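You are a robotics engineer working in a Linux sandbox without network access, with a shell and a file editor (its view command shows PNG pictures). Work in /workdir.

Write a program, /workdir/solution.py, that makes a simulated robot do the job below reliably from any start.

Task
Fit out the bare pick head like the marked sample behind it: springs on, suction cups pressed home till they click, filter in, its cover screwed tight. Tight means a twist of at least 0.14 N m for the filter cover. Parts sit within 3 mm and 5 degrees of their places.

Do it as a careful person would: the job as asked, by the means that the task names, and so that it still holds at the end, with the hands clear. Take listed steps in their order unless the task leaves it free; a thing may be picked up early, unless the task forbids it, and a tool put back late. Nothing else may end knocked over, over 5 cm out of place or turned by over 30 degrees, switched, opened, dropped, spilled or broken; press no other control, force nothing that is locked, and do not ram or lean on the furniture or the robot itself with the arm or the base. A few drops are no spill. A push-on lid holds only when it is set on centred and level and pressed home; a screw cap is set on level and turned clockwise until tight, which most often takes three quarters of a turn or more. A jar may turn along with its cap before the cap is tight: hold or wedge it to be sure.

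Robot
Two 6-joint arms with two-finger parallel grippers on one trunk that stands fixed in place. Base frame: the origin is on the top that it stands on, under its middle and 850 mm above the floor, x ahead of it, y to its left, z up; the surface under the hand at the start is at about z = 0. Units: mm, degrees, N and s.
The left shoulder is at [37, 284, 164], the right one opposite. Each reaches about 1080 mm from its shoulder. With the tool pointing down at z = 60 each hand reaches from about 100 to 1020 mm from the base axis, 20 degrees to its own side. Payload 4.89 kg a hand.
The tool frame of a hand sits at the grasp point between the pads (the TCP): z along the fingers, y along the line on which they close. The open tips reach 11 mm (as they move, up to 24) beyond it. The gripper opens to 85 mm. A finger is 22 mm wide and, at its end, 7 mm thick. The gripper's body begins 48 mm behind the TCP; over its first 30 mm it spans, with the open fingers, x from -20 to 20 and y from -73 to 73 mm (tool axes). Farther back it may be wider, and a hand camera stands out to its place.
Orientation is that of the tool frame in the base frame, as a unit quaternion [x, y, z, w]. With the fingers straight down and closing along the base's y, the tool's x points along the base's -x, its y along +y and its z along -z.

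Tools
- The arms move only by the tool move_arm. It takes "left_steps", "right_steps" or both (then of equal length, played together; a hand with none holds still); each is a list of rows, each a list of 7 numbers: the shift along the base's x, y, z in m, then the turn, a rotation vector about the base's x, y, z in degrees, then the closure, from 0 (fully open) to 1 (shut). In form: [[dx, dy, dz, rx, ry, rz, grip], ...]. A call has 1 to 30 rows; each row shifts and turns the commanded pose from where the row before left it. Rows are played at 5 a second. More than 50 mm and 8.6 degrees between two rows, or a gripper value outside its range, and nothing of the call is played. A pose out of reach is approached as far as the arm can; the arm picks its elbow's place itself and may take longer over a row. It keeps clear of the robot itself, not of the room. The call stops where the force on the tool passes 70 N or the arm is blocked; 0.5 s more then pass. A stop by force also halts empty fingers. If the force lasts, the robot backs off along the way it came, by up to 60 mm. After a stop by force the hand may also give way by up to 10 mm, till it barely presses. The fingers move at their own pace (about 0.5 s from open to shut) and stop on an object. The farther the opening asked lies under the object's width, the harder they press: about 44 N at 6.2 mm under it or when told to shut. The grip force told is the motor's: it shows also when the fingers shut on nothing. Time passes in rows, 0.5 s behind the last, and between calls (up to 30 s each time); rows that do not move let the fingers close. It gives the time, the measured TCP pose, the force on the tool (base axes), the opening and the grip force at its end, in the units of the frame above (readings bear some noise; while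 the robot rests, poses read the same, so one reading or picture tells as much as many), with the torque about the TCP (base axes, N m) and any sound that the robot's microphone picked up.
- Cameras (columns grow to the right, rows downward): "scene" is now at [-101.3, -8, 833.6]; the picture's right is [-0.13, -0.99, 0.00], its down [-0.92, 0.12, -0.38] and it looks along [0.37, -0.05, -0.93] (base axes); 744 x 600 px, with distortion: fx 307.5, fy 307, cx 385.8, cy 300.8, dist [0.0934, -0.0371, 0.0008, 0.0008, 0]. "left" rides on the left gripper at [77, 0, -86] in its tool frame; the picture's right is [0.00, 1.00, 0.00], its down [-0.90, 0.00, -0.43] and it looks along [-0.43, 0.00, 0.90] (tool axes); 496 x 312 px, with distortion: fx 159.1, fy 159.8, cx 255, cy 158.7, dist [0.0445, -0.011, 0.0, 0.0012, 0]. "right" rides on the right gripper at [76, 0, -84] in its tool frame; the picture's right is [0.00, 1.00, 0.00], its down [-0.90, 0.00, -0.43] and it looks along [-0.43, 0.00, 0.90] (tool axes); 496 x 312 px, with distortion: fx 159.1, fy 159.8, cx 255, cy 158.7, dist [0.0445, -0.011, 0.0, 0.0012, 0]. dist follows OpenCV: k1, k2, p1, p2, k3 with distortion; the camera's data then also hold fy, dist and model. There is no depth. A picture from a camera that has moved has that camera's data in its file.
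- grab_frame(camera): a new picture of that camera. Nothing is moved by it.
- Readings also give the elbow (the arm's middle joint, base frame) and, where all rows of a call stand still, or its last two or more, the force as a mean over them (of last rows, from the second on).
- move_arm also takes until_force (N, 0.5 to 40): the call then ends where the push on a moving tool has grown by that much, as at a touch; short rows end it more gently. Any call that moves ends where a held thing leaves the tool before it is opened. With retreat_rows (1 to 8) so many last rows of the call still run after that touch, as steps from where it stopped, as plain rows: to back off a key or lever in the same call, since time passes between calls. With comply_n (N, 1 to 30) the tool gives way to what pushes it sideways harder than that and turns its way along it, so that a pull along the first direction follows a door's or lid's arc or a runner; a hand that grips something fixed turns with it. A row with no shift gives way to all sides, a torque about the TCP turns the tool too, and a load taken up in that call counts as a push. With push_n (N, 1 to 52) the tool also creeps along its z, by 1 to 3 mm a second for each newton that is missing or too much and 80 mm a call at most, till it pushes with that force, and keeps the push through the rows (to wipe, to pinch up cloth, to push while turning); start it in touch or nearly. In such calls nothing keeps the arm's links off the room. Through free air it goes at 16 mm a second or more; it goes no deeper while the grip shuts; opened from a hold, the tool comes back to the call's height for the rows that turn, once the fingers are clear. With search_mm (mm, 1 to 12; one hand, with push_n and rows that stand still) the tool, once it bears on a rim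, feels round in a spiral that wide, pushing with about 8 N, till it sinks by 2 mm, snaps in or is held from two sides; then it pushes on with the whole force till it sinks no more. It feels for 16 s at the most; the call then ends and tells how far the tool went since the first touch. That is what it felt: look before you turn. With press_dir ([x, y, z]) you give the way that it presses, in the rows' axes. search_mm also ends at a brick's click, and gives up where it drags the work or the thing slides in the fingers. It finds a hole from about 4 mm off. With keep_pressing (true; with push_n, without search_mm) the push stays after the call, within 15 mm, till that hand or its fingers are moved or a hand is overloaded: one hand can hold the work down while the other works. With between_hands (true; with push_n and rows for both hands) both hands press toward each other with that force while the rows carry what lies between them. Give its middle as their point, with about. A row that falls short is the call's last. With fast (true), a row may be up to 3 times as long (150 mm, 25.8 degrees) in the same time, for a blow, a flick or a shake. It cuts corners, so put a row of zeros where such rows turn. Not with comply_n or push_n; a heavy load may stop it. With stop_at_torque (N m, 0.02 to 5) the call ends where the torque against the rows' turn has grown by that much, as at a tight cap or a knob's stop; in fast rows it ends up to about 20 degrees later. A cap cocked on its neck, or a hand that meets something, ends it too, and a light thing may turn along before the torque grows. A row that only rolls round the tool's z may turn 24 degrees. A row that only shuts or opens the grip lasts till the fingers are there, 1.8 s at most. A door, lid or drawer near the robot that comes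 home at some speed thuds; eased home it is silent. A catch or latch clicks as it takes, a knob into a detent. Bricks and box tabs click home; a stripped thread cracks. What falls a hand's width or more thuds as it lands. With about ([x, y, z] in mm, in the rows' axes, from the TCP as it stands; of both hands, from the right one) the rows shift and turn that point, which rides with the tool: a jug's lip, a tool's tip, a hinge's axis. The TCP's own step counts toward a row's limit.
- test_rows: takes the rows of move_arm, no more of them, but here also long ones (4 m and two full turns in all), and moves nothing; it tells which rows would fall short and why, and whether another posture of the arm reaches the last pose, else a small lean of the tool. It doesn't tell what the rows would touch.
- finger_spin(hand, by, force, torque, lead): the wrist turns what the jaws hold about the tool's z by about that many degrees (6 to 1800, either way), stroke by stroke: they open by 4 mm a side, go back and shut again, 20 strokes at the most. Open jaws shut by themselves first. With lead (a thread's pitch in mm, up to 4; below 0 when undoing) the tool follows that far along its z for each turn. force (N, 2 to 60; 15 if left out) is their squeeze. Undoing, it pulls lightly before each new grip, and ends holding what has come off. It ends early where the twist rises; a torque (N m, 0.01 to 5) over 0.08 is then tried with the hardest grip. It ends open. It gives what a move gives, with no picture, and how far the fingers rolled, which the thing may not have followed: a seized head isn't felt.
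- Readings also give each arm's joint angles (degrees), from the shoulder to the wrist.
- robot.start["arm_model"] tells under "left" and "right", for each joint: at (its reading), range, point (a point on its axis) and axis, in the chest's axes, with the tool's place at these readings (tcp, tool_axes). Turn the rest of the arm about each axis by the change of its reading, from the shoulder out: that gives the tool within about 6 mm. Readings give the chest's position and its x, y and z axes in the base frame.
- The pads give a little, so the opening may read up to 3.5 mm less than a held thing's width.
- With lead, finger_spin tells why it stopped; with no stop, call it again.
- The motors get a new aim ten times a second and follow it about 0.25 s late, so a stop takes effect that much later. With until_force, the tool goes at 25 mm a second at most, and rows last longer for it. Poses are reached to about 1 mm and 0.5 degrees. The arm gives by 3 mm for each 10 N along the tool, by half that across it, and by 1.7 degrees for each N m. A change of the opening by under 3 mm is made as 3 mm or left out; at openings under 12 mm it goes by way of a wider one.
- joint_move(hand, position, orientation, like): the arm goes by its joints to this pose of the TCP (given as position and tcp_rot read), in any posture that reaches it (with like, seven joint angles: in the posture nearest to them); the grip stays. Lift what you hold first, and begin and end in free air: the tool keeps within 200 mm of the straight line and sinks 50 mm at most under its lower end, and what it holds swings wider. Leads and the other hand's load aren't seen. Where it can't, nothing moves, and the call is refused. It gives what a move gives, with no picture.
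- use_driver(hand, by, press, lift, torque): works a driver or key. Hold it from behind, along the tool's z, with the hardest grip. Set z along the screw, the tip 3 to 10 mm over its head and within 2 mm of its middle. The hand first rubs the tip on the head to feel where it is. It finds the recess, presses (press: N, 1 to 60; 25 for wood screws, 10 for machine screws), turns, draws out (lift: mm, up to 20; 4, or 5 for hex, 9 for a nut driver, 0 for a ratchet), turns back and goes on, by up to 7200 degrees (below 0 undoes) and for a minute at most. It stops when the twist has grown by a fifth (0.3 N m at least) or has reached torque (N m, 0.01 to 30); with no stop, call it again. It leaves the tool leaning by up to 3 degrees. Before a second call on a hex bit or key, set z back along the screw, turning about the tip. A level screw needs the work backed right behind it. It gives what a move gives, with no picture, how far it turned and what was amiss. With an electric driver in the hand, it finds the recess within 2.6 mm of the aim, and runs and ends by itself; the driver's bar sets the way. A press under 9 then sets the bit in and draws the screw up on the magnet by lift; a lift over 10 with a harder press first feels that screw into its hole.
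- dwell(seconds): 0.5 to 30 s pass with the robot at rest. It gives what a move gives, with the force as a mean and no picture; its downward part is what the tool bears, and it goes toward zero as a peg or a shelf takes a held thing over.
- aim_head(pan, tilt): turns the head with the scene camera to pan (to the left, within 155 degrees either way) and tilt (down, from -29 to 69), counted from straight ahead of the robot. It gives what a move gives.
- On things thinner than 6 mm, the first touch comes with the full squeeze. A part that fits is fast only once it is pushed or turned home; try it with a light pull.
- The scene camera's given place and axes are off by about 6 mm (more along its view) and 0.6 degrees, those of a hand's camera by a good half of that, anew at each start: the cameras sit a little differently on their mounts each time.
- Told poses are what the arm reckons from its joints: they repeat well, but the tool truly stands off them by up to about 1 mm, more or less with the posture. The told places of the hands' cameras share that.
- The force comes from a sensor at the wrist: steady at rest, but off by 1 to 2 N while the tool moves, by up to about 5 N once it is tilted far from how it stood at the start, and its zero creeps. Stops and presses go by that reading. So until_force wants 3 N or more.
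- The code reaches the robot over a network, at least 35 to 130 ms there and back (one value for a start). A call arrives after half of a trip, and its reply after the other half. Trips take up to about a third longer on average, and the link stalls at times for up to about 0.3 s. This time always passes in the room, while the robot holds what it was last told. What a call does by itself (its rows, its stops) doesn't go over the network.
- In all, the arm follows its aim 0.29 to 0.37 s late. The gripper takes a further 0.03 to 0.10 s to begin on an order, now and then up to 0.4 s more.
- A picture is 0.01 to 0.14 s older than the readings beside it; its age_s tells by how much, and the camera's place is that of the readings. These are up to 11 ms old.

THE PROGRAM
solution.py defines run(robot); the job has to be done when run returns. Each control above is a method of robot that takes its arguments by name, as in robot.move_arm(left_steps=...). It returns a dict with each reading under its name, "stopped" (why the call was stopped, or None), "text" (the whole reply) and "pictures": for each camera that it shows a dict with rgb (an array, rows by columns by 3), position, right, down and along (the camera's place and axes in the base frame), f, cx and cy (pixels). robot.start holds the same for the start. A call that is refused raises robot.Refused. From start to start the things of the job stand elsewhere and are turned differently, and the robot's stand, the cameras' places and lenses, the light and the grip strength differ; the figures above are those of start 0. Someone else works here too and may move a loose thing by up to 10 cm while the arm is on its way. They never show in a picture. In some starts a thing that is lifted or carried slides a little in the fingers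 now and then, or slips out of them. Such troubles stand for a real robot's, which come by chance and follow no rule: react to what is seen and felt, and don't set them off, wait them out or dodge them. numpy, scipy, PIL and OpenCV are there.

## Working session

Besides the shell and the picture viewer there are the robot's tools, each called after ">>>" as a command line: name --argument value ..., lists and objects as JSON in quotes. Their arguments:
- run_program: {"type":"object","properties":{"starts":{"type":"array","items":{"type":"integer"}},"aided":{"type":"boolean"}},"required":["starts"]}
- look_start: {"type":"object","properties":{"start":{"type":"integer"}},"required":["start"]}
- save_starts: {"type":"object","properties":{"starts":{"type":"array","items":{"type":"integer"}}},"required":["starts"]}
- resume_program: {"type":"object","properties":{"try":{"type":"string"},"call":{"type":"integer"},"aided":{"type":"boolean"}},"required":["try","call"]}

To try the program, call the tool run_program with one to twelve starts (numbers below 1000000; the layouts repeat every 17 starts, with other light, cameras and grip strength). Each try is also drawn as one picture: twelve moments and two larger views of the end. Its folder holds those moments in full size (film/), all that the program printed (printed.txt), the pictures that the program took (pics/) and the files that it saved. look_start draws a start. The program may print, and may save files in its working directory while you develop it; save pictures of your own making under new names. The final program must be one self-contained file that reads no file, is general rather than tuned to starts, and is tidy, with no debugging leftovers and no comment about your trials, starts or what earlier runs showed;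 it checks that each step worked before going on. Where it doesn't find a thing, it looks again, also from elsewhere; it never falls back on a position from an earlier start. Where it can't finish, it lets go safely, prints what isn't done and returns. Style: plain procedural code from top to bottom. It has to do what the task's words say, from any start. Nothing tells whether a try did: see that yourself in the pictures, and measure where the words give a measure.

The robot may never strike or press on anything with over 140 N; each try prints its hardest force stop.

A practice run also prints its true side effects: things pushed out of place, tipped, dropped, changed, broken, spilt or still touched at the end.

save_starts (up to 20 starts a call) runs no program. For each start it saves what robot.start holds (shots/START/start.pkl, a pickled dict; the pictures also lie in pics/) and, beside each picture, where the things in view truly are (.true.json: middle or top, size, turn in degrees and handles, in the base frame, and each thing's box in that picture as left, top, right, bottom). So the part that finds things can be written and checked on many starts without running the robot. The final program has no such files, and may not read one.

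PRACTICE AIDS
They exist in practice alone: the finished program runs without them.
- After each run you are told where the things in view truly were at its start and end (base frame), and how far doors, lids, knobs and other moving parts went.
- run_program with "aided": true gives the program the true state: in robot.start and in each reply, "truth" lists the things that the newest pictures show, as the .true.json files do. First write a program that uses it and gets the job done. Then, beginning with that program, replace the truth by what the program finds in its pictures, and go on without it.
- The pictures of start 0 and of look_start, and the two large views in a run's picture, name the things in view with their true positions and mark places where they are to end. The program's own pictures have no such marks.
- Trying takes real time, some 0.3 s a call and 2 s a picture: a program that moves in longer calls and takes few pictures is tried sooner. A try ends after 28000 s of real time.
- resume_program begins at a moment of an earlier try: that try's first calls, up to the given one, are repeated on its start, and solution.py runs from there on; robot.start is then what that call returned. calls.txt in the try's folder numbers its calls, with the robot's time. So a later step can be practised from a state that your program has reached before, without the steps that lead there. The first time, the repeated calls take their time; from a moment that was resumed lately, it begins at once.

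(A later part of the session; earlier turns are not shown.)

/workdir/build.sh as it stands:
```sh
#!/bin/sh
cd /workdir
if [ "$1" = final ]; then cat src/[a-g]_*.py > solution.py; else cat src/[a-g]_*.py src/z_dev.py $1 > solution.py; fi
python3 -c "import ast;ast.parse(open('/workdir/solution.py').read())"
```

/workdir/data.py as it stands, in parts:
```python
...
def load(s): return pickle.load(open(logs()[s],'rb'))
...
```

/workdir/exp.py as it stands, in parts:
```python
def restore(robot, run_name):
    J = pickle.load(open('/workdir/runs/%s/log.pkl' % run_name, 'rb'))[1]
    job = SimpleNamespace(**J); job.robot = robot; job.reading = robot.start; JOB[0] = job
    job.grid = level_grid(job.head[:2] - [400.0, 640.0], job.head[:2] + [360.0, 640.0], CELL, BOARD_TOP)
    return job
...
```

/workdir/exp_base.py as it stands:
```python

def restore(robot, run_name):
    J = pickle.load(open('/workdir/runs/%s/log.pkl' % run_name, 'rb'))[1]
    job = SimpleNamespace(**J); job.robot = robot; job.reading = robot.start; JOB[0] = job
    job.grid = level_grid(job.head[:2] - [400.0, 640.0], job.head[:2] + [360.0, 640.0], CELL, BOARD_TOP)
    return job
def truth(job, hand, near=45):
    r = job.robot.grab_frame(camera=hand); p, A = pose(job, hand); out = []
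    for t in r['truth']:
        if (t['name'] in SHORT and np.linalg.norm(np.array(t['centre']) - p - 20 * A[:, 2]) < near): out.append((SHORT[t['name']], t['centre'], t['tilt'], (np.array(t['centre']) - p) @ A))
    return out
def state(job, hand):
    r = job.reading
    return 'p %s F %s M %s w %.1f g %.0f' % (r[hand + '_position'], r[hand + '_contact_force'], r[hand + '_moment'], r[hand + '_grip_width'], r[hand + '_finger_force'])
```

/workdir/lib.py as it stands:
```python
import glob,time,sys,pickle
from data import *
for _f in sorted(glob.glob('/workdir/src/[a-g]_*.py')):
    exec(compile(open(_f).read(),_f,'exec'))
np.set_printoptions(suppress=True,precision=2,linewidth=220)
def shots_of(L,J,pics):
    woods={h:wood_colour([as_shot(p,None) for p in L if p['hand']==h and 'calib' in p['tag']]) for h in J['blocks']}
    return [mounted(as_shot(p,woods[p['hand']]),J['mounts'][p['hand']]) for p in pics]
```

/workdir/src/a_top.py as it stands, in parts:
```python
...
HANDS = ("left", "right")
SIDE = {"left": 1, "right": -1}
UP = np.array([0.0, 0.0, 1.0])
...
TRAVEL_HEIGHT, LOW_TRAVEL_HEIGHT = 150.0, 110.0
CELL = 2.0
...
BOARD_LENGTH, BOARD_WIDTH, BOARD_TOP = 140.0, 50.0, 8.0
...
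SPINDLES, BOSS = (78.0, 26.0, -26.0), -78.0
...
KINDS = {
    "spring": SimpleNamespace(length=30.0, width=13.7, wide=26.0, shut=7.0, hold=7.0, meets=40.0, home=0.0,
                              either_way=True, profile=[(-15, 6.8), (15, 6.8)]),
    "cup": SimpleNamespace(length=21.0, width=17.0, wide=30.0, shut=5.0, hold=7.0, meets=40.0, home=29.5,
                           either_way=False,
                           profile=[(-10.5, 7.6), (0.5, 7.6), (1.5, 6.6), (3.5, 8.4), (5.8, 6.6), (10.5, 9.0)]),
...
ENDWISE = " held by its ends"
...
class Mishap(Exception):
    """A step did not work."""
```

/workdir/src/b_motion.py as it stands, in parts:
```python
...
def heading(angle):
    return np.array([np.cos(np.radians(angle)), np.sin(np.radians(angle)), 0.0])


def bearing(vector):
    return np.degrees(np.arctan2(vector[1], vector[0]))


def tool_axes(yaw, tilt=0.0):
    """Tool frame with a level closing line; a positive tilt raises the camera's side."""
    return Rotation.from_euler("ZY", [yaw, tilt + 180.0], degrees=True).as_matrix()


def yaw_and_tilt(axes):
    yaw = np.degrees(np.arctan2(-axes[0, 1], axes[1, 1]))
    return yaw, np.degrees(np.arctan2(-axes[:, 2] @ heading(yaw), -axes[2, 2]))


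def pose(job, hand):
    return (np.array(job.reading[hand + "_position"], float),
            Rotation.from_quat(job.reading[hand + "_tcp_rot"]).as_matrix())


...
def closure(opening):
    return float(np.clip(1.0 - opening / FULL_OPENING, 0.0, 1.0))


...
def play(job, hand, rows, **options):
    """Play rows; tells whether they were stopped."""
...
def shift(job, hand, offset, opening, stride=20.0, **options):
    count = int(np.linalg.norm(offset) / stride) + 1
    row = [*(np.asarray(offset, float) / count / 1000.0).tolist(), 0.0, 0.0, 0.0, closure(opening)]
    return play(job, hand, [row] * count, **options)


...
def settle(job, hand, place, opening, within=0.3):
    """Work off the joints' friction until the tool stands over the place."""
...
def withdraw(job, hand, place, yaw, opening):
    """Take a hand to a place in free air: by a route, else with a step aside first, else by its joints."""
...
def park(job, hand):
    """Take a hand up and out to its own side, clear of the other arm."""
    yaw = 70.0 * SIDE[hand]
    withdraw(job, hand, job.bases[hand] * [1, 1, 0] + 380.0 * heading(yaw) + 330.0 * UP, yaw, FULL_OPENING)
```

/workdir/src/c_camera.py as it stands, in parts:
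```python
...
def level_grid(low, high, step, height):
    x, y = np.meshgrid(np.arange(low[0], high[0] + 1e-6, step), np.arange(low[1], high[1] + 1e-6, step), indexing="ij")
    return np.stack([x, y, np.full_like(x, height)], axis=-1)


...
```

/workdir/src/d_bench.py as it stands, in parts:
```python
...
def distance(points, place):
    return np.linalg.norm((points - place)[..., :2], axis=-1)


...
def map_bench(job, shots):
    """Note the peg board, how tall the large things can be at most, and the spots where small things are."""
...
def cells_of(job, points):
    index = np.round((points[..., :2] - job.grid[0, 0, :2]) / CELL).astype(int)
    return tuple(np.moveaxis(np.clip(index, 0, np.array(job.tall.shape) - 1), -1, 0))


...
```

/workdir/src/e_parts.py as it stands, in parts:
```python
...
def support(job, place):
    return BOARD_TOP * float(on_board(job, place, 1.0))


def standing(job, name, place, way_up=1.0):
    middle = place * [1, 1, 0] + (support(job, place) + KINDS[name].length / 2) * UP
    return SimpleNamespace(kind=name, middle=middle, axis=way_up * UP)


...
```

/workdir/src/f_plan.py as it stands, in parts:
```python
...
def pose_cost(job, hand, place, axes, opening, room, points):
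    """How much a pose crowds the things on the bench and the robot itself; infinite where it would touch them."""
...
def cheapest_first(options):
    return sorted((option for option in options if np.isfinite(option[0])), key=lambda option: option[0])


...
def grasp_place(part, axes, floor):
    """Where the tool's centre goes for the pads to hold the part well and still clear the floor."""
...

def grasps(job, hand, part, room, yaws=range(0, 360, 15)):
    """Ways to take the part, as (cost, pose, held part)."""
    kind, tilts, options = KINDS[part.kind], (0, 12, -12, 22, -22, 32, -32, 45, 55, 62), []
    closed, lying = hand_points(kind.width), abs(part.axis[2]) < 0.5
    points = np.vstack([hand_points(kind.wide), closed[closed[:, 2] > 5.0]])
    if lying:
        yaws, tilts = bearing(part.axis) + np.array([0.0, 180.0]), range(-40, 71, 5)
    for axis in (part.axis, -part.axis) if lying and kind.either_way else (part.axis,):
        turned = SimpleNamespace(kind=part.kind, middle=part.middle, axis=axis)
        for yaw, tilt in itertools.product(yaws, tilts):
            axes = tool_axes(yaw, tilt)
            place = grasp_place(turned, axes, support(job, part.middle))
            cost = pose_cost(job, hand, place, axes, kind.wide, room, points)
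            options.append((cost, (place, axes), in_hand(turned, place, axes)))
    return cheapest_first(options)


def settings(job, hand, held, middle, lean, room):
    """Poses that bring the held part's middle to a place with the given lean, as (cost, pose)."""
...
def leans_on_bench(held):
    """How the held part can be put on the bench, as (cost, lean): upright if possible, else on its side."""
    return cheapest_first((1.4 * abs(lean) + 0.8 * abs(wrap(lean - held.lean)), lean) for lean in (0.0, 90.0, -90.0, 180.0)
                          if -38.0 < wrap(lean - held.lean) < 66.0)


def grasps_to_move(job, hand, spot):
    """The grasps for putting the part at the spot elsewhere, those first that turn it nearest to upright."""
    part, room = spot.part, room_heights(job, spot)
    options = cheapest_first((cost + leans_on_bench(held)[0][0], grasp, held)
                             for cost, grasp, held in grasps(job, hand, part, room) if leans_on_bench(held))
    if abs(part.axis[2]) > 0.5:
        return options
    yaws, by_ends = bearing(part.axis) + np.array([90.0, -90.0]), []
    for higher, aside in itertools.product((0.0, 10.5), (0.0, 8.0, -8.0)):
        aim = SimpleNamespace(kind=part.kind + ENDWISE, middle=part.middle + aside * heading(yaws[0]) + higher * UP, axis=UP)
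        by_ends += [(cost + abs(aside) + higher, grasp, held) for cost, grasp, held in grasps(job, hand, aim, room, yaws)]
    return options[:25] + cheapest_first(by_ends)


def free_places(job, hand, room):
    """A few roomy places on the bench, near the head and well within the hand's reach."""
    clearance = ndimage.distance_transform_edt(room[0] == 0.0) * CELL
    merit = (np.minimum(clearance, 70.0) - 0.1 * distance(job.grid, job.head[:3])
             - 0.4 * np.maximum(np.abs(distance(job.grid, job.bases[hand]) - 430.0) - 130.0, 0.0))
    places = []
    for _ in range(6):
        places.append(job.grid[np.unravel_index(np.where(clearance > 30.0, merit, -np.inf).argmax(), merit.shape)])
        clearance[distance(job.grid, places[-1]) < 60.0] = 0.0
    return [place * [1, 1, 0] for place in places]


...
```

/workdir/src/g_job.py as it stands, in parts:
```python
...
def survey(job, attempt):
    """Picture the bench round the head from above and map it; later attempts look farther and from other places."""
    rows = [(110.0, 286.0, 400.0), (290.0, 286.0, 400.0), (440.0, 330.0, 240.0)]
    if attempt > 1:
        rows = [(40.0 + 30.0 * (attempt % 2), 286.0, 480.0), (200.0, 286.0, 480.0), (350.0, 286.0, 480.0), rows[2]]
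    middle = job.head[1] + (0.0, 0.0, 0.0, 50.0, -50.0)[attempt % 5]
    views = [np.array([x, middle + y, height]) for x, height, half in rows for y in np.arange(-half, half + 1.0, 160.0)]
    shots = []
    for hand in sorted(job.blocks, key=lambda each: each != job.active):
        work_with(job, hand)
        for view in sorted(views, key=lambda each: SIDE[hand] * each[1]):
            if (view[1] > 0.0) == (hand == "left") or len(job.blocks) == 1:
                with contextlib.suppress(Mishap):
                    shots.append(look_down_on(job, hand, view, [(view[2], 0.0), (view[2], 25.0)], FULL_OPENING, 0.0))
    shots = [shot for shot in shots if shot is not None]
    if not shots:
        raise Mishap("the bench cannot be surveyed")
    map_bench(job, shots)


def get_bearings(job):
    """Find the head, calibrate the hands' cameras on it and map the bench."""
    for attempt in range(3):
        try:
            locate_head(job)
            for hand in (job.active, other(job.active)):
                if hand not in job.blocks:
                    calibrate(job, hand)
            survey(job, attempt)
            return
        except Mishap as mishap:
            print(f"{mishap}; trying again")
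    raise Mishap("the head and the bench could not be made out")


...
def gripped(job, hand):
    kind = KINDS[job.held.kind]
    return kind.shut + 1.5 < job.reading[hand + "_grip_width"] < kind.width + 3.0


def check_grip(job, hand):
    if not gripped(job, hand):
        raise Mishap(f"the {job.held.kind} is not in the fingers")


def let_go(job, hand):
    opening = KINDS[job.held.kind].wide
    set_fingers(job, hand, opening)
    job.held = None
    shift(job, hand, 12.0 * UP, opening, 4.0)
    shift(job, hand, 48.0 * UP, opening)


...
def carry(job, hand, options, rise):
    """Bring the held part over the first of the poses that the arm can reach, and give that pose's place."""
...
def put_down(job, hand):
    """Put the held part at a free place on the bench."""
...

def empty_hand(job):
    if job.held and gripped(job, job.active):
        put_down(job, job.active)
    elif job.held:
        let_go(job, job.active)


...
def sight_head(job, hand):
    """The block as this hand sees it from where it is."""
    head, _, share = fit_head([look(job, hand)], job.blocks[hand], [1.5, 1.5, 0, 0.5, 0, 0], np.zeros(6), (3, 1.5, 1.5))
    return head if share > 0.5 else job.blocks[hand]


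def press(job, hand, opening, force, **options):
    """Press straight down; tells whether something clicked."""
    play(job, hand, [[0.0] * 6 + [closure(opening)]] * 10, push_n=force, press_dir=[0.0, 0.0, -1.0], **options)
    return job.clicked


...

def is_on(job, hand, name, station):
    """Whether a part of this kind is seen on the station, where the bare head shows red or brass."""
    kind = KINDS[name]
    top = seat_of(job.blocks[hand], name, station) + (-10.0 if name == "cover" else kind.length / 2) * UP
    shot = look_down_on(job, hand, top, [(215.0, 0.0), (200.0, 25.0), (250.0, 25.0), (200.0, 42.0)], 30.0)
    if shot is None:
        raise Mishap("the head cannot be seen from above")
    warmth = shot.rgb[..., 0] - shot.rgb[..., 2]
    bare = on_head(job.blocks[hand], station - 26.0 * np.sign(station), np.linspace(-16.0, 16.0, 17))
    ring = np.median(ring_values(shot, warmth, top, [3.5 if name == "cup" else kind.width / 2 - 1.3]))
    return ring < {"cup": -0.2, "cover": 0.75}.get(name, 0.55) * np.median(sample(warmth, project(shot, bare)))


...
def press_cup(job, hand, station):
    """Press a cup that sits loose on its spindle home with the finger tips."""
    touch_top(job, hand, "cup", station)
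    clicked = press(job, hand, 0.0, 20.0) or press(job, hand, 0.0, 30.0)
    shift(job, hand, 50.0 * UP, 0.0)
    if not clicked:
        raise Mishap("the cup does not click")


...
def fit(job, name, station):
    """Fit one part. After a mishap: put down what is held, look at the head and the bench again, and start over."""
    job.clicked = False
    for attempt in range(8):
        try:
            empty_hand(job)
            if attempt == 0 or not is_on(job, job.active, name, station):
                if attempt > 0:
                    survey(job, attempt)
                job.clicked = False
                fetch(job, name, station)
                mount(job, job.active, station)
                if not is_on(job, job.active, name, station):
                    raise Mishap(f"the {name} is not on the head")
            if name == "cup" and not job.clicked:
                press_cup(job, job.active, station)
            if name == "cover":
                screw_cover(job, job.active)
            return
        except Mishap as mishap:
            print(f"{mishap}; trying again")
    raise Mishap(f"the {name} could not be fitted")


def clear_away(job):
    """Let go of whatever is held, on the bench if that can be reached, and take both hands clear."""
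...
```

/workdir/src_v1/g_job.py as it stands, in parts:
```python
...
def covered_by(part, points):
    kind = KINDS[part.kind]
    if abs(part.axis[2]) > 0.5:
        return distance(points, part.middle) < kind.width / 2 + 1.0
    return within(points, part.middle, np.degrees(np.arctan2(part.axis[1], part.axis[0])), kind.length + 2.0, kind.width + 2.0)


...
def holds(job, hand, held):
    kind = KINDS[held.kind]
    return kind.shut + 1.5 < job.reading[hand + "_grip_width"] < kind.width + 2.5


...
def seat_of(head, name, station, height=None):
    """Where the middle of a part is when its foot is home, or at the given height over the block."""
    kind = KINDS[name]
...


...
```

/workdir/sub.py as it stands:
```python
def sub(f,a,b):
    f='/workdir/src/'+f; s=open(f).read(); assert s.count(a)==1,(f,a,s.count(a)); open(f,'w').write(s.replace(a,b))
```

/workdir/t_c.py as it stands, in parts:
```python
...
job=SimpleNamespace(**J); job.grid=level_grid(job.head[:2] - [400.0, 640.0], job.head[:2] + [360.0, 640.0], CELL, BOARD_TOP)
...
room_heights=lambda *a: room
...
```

```bash
cd /workdir && python - <<'EOF'
from sub import sub
s=open('src/g_job.py').read()
a=s.index('def press(job, hand, opening, force, **options):'); b=s.index('def is_on(')
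s=s[:a]+'''def press(job, hand, opening, forces):
    """Press straight down, with each force in turn until something has clicked."""
    for force in forces:
        play(job, hand, [[0.0] * 6 + [closure(opening)]] * 10, push_n=force, press_dir=[0.0, 0.0, -1.0])
        if job.clicked:
            return


def mount(job, hand, station):
    """Lower the held part over its pin, trying ever farther round it while the part comes down on the pin's end."""
    held, kind = job.held, KINDS[job.held.kind]
    seat, way = seat_of(job.head, held.kind, station), kind.meets - kind.home
    carry(job, hand, settings(job, hand, held, seat, 0.0, room_heights(job, None, station)), way + 10.0)
    axes = pose(job, hand)[1]
    home = seat_of(sight_head(job, hand), held.kind, station) - axes @ held.middle
    offsets = [radius * heading(yaw_and_tilt(axes)[0] + 360.0 * step / count)
               for radius, count in ((0.0, 1), (1.8, 6), (3.5, 12)) for step in range(count)]
    pin_end, above = way, way + 8.0
    for offset in offsets:
        settle(job, hand, home + offset + above * UP, kind.shut)
        shift(job, hand, -(above + 6.0) * UP, kind.shut, 1.5, until_force=9.0 if held.kind == "cup" else 4.0)
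        check_grip(job, hand)
        height = pose(job, hand)[0][2] - home[2]
        if height < pin_end - way / 2 or job.clicked:
            if held.kind == "cup":
                press(job, hand, kind.shut, (15.0, 19.0))
            let_go(job, hand)
            return
        pin_end = max(pin_end, height)
        above = pin_end + 4.0
        shift(job, hand, (above - height) * UP, kind.shut, 4.0)
    raise Mishap(f"the {held.kind} does not go on")


'''+s[b:]
open('src/g_job.py','w').write(s)
sub('g_job.py','''    clicked = press(job, hand, 0.0, 20.0) or press(job, hand, 0.0, 30.0)
    shift(job, hand, 50.0 * UP, 0.0)
    if not clicked:''','''    press(job, hand, 0.0, (20.0, 30.0))
    shift(job, hand, 50.0 * UP, 0.0)
    if not job.clicked:''')
sub('g_job.py','''def empty_hand(job):
    if job.held and gripped(job, job.active):
        put_down(job, job.active)
    elif job.held:
        let_go(job, job.active)
''','''def regroup(job):
    """After a mishap: bring the working hand to free air over the head, and put down what it still holds."""
    hand = job.active
    if job.held and not gripped(job, hand):
        let_go(job, hand)
    opening = KINDS[job.held.kind].shut if job.held else 30.0
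    withdraw(job, hand, job.head[:3] * [1, 1, 0] + TRAVEL_HEIGHT * UP, bearing(job.head[:3] - job.bases[hand]), opening)
    if job.held:
        put_down(job, hand)
''')
EOF
grep -n "empty_hand" src/*.py; cat t_c.py
```

```text
src/g_job.py:364:            empty_hand(job)
src/g_job.py:386:        empty_hand(job)
exec(open("lib.py").read())
d=sys.argv[1]; name=sys.argv[2]; lying=int(sys.argv[3])
L,J=pickle.load(open('runs/'+d+'/log.pkl','rb'))
job=SimpleNamespace(**J); job.grid=level_grid(job.head[:2] - [400.0, 640.0], job.head[:2] + [360.0, 640.0], CELL, BOARD_TOP)
sv=[p for p in L if p['tag'].endswith('survey')][:12]
shots=shots_of(L,J,sv)
map_bench(job,shots); job.spots=[]
job.reading={}
for o in HANDS:
    job.reading.update({o+'_position':job.bases[o]*[1,1,0]+380*heading(70*SIDE[o])+330*UP,o+'_tcp_rot':Rotation.from_matrix(tool_axes(70*SIDE[o])).as_quat()})
room=room_heights(job)
im=cv2.resize(cv2.cvtColor(np.uint8(np.clip(room[0]*2.7,0,255)),cv2.COLOR_GRAY2BGR),None,fx=2,fy=2)
room_heights=lambda *a: room
rng=np.random.default_rng(0); n=bad=0; kind=KINDS[name]
for x in np.arange(30,420,22.0):
  for y in np.arange(-380,480,22.0):
    place=np.array([x,y+job.head[1],0]); ang=rng.uniform(0,360)
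    part=SimpleNamespace(kind=name,middle=place+kind.width/2*UP,axis=heading(ang)) if lying else standing(job,name,place)
    if (room[0][covered_by(part,job.grid,1)]>0).any(): continue
    ok=False
    for hand in sorted(job.blocks,key=lambda h:distance(place,job.bases[h])):
        if grasps_to_move(job,hand,SimpleNamespace(part=part)): ok=True; break
    n+=1; bad+=not ok
    c=(place[:2]-job.grid[0,0,:2])[::-1]; a=part.axis[:2][::-1]*kind.length/2
    cv2.line(im,tuple(np.int32(c-a*0.6).tolist()),tuple(np.int32(c+a*0.6).tolist()),(0,200,0) if ok else (0,0,255),4)
print(n,bad); cv2.imwrite('view/%s.png'%sys.argv[4],im[::-1,::-1][100:700,100:1100])
```

```bash
cd /workdir && python - <<'EOF'
from sub import sub
sub('g_job.py','''    opening = KINDS[job.held.kind].shut if job.held else 30.0
''','''    opening = KINDS[job.held.kind].shut if job.held else job.reading[hand + "_grip_width"]
''')
sub('g_job.py','''            empty_hand(job)
            if attempt == 0 or''','''            if attempt > 0:
                regroup(job)
            if attempt == 0 or''')
sub('g_job.py','''        except Mishap as mishap:
            print(f"{mishap}; trying again")
    raise Mishap(f"the {name} could not be fitted")''','''        except (Mishap, job.robot.Refused) as mishap:
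            print(f"{mishap}; trying again")
    raise Mishap(f"the {name} could not be fitted")''')
sub('g_job.py','''        except Mishap as mishap:
            print(f"{mishap}; trying again")
    raise Mishap("the head and''','''        except (Mishap, job.robot.Refused) as mishap:
            print(f"{mishap}; trying again")
    raise Mishap("the head and''')
sub('g_job.py','''    with contextlib.suppress(Mishap):
        empty_hand(job)
    if job.held:''','''    if job.held:
        with contextlib.suppress(Mishap, job.robot.Refused):
            regroup(job)
    if job.held:''')
sub('g_job.py','''        with contextlib.suppress(Mishap):
            park(job, hand)''','''        with contextlib.suppress(Mishap, job.robot.Refused):
            park(job, hand)''')
sub('f_plan.py','''def grasps(job, hand, part, room, yaws=range(0, 360, 15)):
    """Ways to take the part, as (cost, pose, held part)."""''','''def grasps(job, hand, part, room, aside=0.0, higher=0.0, yaws=range(0, 360, 15)):
    """Ways to take the part, with the pads set so much aside and higher than is best, as (cost, pose, held part)."""''')
sub('f_plan.py','''            place = grasp_place(turned, axes, support(job, part.middle))
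            cost = pose_cost(job, hand, place, axes, kind.wide, room, points)
''','''            place = grasp_place(turned, axes, support(job, part.middle)) + aside * heading(yaw) + higher * UP
            cost = pose_cost(job, hand, place, axes, kind.wide, room, points) + 4.0 * (abs(aside) + higher)
''')
s=open('src/f_plan.py').read()
a=s.index('def grasps_to_move('); b=s.index('def free_places(')
s=s[:a]+'''def grasps_to_move(job, hand, spot):
    """The grasps for putting the part at the spot elsewhere, those first that turn it nearest to upright."""
    part, room, across, by_ends = spot.part, room_heights(job, spot), [], []
    lying, endwise = abs(part.axis[2]) < 0.5, SimpleNamespace(kind=part.kind + ENDWISE, middle=part.middle, axis=UP)
    for aside, higher in itertools.product((0.0, 7.0, -7.0), (0.0, 6.5)):
        if lying:
            by_ends += grasps(job, hand, endwise, room, aside, higher, bearing(part.axis) + np.array([90.0, -90.0]))
        if not (lying and higher):
            across += [(cost + leans_on_bench(held)[0][0], grasp, held)
                       for cost, grasp, held in grasps(job, hand, part, room, aside, higher) if leans_on_bench(held)]
    return cheapest_first(across)[:30] + cheapest_first(by_ends)


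'''+s[b:]
open('src/f_plan.py','w').write(s)
EOF
cat > t_c.py <<'EOF'
exec(open("lib.py").read())
d=sys.argv[1]; N=int(sys.argv[2])
L,J=pickle.load(open('runs/'+d+'/log.pkl','rb'))
job=SimpleNamespace(**J); job.grid=level_grid(job.head[:2] - [400.0, 640.0], job.head[:2] + [360.0, 640.0], CELL, BOARD_TOP)
sv=[p for p in L if p['tag'].endswith('survey') and p['n']<125]
shots=shots_of(L,J,sv)
map_bench(job,shots); job.spots=[]
job.reading={}
for o in HANDS:
    job.reading.update({o+'_position':job.bases[o]*[1,1,0]+380*heading(70*SIDE[o])+330*UP,o+'_tcp_rot':Rotation.from_matrix(tool_axes(70*SIDE[o])).as_quat()})
room=room_heights(job)
im=cv2.resize(cv2.cvtColor(np.uint8(np.clip(room[0]*2.7,0,255)),cv2.COLOR_GRAY2BGR),None,fx=2,fy=2)
room_heights=lambda *a: room
rng=np.random.default_rng(0); n=bad=0; t0=time.time(); res={}
while n<N:
    name=['spring','cup','filter','cover'][rng.choice(4,p=[.375,.375,.125,.125])]; kind=KINDS[name]; lying=rng.random()<0.65
    place=np.array([rng.uniform(60,440),rng.uniform(-360,440)+job.head[1],0]); ang=rng.uniform(0,360)
    part=SimpleNamespace(kind=name,middle=place+kind.width/2*UP,axis=heading(ang)) if lying else standing(job,name,place)
    i,j=cells_of(job,place); sl=np.s_[max(i-20,0):i+20,max(j-20,0):j+20]
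    if (room[0][sl][covered_by(part,job.grid[sl],-3.5)]>0).any() or not (room[0][sl][covered_by(part,job.grid[sl],0)]>0).any(): continue
    ok=False
    for hand in sorted(job.blocks,key=lambda h:distance(place,job.bases[h])):
        if grasps_to_move(job,hand,SimpleNamespace(part=part)): ok=True; break
    n+=1; bad+=not ok; res.setdefault((name,lying),[]).append(ok)
    c=(place[:2]-job.grid[0,0,:2])[::-1]; a=part.axis[:2][::-1]*kind.length/2
    cv2.line(im,tuple(np.int32(c-a*0.6).tolist()),tuple(np.int32(c+a*0.6).tolist()),(0,200,0) if ok else (0,0,255),4 if lying else 9)
print(n,bad,time.time()-t0,{k:(len(v)-sum(v),len(v)) for k,v in res.items()}); cv2.imwrite('view/a.png',im[::-1,::-1][100:700,100:1100])
EOF
python t_c.py 033_start89 200
```

```text
200 62 84.75522804260254 {('cup', True): (31, 62), ('spring', True): (17, 51), ('cover', True): (3, 20), ('filter', True): (5, 14), ('spring', False): (4, 23), ('cup', False): (2, 23), ('filter', False): (0, 7)}
```

View /workdir/view/a.png

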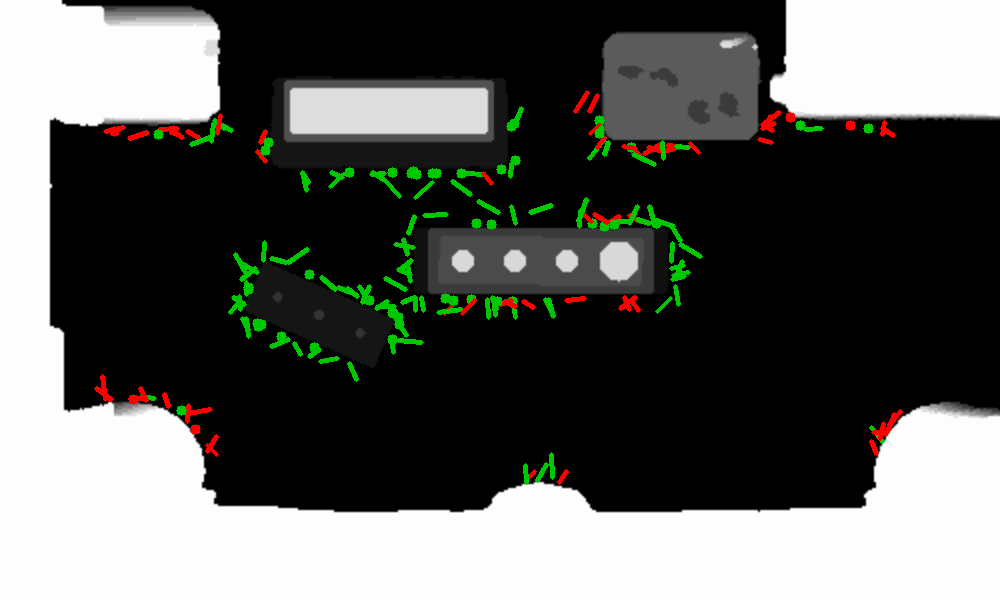

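```bash
cd /workdir && cat > e2.py <<'EOF'
def _run(robot):
    t=robot.start['t']
    name, hand, todo = min([(215.2,('033_start83','left',[('spring',78.)])),(1036.6,('033_start84','right',[('filter',BOSS)])),(266,('033_start89','left',[('spring',-26.)])),(858,('033_start92','right',[('cup',-26.)]))],key=lambda e:abs(e[0]-t))[1]
    job = restore(robot, name); job.active=hand; job.held=None; job.clicked=False
    if name.endswith('83'):
        job.held=SimpleNamespace(kind='spring',middle=np.array([-4,0,23.3]),lean=45.0)
    regroup(job); print('regrouped',pose(job,hand)[0],job.reading['t'])
    survey(job,1)
    for e in todo: fit(job,*e)
    clear_away(job)
EOF
cat exp_base.py e2.py > exp.py; ./build.sh exp.py
```

```text
(no output)
```

>>> resume_program --try "033_start83" --call 184 --aided true

```text
start 83: the program ran to its end; ended at 337 s after 89 calls; force stops 0; side effects: none; picture: runs/043_start83/film.png
truly, at the start (base frame, mm): spindle spring middle [202.0, 300.0, 23.0], turned -74.0 degrees; spindle spring middle [214.0, 257.0, 23.0], turned -74.0 degrees; spindle spring middle [248.0, 197.0, 23.0], turned -111.0 degrees; filter cartridge middle [113.0, 80.0, 13.0], turned -54.0 degrees; suction cup middle [161.0, -201.0, 10.0], turned -95.0 degrees; suction cup middle [276.0, -282.0, 10.0], turned -61.0 degrees; suction cup middle [332.0, -337.0, 10.0], turned 34.0 degrees; filter cover middle [178.0, -101.0, 19.0], turned -66.0 degrees; speed dial middle [528.0, -375.0, 66.0], turned to 0.0 degrees (shut -60.0, open 60.0); main switch middle [528.0, -295.0, 66.0], turned to 90.0 degrees (shut 0.0, open 90.0); direction switch middle [528.0, -455.0, 66.0], turned to 45.0 degrees (shut -45.0, open 45.0); stop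 button middle [462.0, -375.0, 62.0], slid to -0.0 (shut 0.0, open 4.0); start button middle [462.0, -295.0, 62.0], slid to -0.0 (shut 0.0, open 4.0); zero button middle [462.0, -455.0, 62.0], slid to -0.0 (shut 0.0, open 4.0); copper contact middle [500.0, 354.0, 5.0], turned 81.0 degrees; copper contact middle [470.0, 354.0, 5.0], turned 97.0 degrees
truly, at the end (base frame, mm): spindle spring middle [124.0, -26.0, 15.0], turned -44.0 degrees; spindle spring middle [214.0, 257.0, 23.0], turned -74.0 degrees; spindle spring middle [275.0, 78.0, 43.0], turned -157.0 degrees; filter cartridge middle [113.0, 80.0, 13.0], turned -54.0 degrees; suction cup middle [161.0, -201.0, 10.0], turned -95.0 degrees; suction cup middle [276.0, -282.0, 10.0], turned -61.0 degrees; suction cup middle [332.0, -337.0, 10.0], turned 34.0 degrees; filter cover middle [178.0, -101.0, 19.0], turned -66.0 degrees; emergency stop middle [460.0, -560.0, 78.0], slid to 0.0 (shut 0.0, open 8.0); parts scale tare button middle [394.0, -995.0, 19.0], slid to -0.0 (shut 0.0, open 2.0)
truly, parts that move: speed dial turns from -60 (shut) to 60 (open) degrees: 0 at the start, 0 to 0 on the way, 0 at the end; main switch turns from 0 (shut) to 90 (open) degrees: 90 at the start, 90 to 90 on the way, 90 at the end; direction switch turns from -45 (shut) to 45 (open) degrees: 45 at the start, 45 to 45 on the way, 45 at the end; stop button slides from 0 (shut) to 4 (open) mm: -0 at the start, -0 to -0 on the way, -0 at the end; start button slides from 0 (shut) to 4 (open) mm: -0 at the start, -0 to -0 on the way, -0 at the end; zero button slides from 0 (shut) to 4 (open) mm: -0 at the start, -0 to -0 on the way, -0 at the end; emergency stop slides from 0 (shut) to 8 (open) mm: 0 at the start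, 0 to 0 on the way, 0 at the end; parts scale tare button slides from 0 (shut) to 2 (open) mm: -0 at the start, -0 to -0 on the way, -0 at the end
regrouped [128.1 -18.3  86. ] 234.5
```

>>> resume_program --try "033_start84" --call 762 --aided true

```text
start 84: the program ran to its end; ended at 1312 s after 236 calls; force stops 0; side effects: none; picture: runs/044_start84/film.png
truly, at the start (base frame, mm): spindle spring middle [306.0, 283.0, 15.0], turned 60.0 degrees; spindle spring middle [189.0, 198.0, 23.0], turned 106.0 degrees; spindle spring middle [208.0, 145.0, 7.0], turned 173.0 degrees; suction cup middle [162.0, -79.0, 10.0], turned -67.0 degrees; suction cup middle [253.0, -189.0, 10.0], turned -104.0 degrees; suction cup middle [211.0, -335.0, 10.0], turned -92.0 degrees; filter cover middle [287.0, -243.0, 19.0], turned -109.0 degrees; main switch middle [478.0, -295.0, 66.0], turned to 90.0 degrees (shut 0.0, open 90.0); speed dial middle [478.0, -375.0, 66.0], turned to 0.0 degrees (shut -60.0, open 60.0); start button middle [412.0, -295.0, 62.0], slid to -0.0 (shut 0.0, open 4.0); copper contact middle [450.0, 354.0, 5.0], turned 81.0 degrees; copper contact middle [420.0, 354.0, 5.0], turned 97.0 degrees; copper contact middle [450.0, 388.0, 5.0], turned -95.0 degrees; copper contact middle [390.0, 356.0, 5.0], turned 81.0 degrees; stop button middle [412.0, -375.0, 62.0], slid to -0.0 (shut 0.0, open 4.0); copper contact middle [420.0, 389.0, 5.0], turned -81.0 degrees
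truly, at the end (base frame, mm): spindle spring middle [226.0, -25.0, 43.0], turned 110.0 degrees; filter cartridge middle [226.0, -78.0, 48.0], turned 50.0 degrees; suction cup middle [225.0, 78.0, 68.0], turned -19.0 degrees; suction cup middle [225.0, -26.0, 68.0], turned -15.0 degrees; suction cup middle [225.0, 26.0, 68.0], turned 177.0 degrees; filter cover middle [287.0, -243.0, 19.0], turned -109.0 degrees; emergency stop middle [410.0, -560.0, 78.0], slid to 0.0 (shut 0.0, open 8.0); parts scale tare button middle [344.0, -995.0, 19.0], slid to -0.0 (shut 0.0, open 2.0); parts scale middle [430.0, -940.0, 9.0], turned -90.0 degrees; hood lamp switch middle [478.0, -560.0, 66.0], turned to 90.0 degrees (shut 0.0, open 90.0)
truly, parts that move: main switch turns from 0 (shut) to 90 (open) degrees: 90 at the start, 90 to 90 on the way, 90 at the end; speed dial turns from -60 (shut) to 60 (open) degrees: 0 at the start, 0 to 0 on the way, 0 at the end; start button slides from 0 (shut) to 4 (open) mm: -0 at the start, -0 to -0 on the way, -0 at the end; stop button slides from 0 (shut) to 4 (open) mm: -0 at the start, -0 to -0 on the way, -0 at the end; zero button slides from 0 (shut) to 4 (open) mm: -0 at the start, -0 to -0 on the way, -0 at the end; direction switch turns from -45 (shut) to 45 (open) degrees: 45 at the start, 45 to 45 on the way, 45 at the end; emergency stop slides from 0 (shut) to 8 (open) mm: 0 at the start, 0 to 0 on the way, 0 at the end; hood lamp switch turns from 0 (shut) to 90 (open) degrees: 90 at the start, 90 to 90 on the way, 90 at the end
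regrouped [225.    0.2 149.4] 1039.2
no filter is to be seen within reach; trying again
no filter is to be seen within reach; trying again
```

>>> resume_program --try "033_start89" --call 222 --aided true

```text
start 89: the program ran to its end; ended at 1376 s after 906 calls; force stops 0; side effects: none; picture: runs/045_start89/film.png
truly, at the start (base frame, mm): spindle spring middle [239.0, 260.0, 23.0], turned -114.0 degrees; spindle spring middle [217.0, 204.0, 23.0], turned -105.0 degrees; spindle spring middle [203.0, 177.0, 23.0], turned -114.0 degrees; filter cartridge middle [314.0, 189.0, 13.0], turned -94.0 degrees; suction cup middle [186.0, -106.0, 10.0], turned -123.0 degrees; suction cup middle [236.0, -235.0, 10.0], turned -96.0 degrees; suction cup middle [199.0, -247.0, 10.0], turned 103.0 degrees; filter cover middle [271.0, -189.0, 19.0], turned 171.0 degrees; copper contact middle [500.0, 354.0, 5.0], turned 81.0 degrees; copper contact middle [470.0, 354.0, 5.0], turned 97.0 degrees; copper contact middle [500.0, 388.0, 5.0], turned -95.0 degrees; main switch middle [528.0, -295.0, 66.0], turned to 90.0 degrees (shut 0.0, open 90.0); copper contact middle [440.0, 356.0, 5.0], turned 81.0 degrees; copper contact middle [470.0, 389.0, 5.0], turned -81.0 degrees; blue parts tray middle [470.0, 405.0, 14.0], turned -90.0 degrees; start button middle [462.0, -295.0, 62.0], slid to -0.0 (shut 0.0, open 4.0)
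truly, at the end (base frame, mm): spindle spring middle [357.0, 211.0, 7.0], turned 56.0 degrees; spindle spring middle [274.0, 25.0, 43.0], turned -133.0 degrees; spindle spring middle [275.0, 77.0, 43.0], turned -84.0 degrees; filter cartridge middle [314.0, 189.0, 13.0], turned -94.0 degrees; suction cup middle [186.0, -106.0, 10.0], turned -123.0 degrees; suction cup middle [236.0, -235.0, 10.0], turned -96.0 degrees; suction cup middle [199.0, -247.0, 10.0], turned 103.0 degrees; filter cover middle [271.0, -189.0, 19.0], turned 171.0 degrees; start button middle [462.0, -295.0, 62.0], slid to -0.0 (shut 0.0, open 4.0); stop button middle [462.0, -375.0, 62.0], slid to -0.0 (shut 0.0, open 4.0); tarnished contact middle [438.0, -189.0, 5.0], turned 86.0 degrees; tarnished contact middle [430.0, -157.0, 5.0], turned -90.0 degrees; yellow rework tray middle [450.0, -140.0, 14.0], turned -90.0 degrees; main switch middle [528.0, -295.0, 66.0], turned to 90.0 degrees (shut 0.0, open 90.0); speed dial middle [528.0, -375.0, 66.0], turned to 0.0 degrees (shut -60.0, open 60.0); tarnished contact middle [465.0, -125.0, 5.0], turned 80.0 degrees
truly, parts that move: main switch turns from 0 (shut) to 90 (open) degrees: 90 at the start, 90 to 90 on the way, 90 at the end; start button slides from 0 (shut) to 4 (open) mm: -0 at the start, -0 to -0 on the way, -0 at the end; emergency stop slides from 0 (shut) to 8 (open) mm: 0 at the start, 0 to 0 on the way, 0 at the end; stop button slides from 0 (shut) to 4 (open) mm: -0 at the start, -0 to -0 on the way, -0 at the end; speed dial turns from -60 (shut) to 60 (open) degrees: 0 at the start, 0 to 0 on the way, 0 at the end; zero button slides from 0 (shut) to 4 (open) mm: -0 at the start, -0 to -0 on the way, -0 at the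 end; direction switch turns from -45 (shut) to 45 (open) degrees: 45 at the start, 45 to 45 on the way, 45 at the end; hood lamp switch turns from 0 (shut) to 90 (open) degrees: 90 at the start, 90 to 90 on the way, 90 at the end
regrouped [274.5  -0.8 149.2] 267.6
no spring is to be seen within reach; trying again
no spring is to be seen within reach; trying again
no spring is to be seen within reach; trying again
no spring is to be seen within reach; trying again
no spring is to be seen within reach; trying again
no spring is to be seen within reach; trying again
no spring is to be seen within reach; trying again
no spring is to be seen within reach; trying again
CRASH Traceback (most recent call last):
  File "solution.py", line 1360, in run
    try: _run(spy)
         ~~~~^^^^^
  File "solution.py", line 1387, in _run
    for e in todo: fit(job,*e)
                   ~~~^^^^^^^^
  File "solution.py", line 1261, in fit
    raise Mishap(f"the {name} could not be fitted")
<run_path>.Mishap: the spring could not be fitted
```

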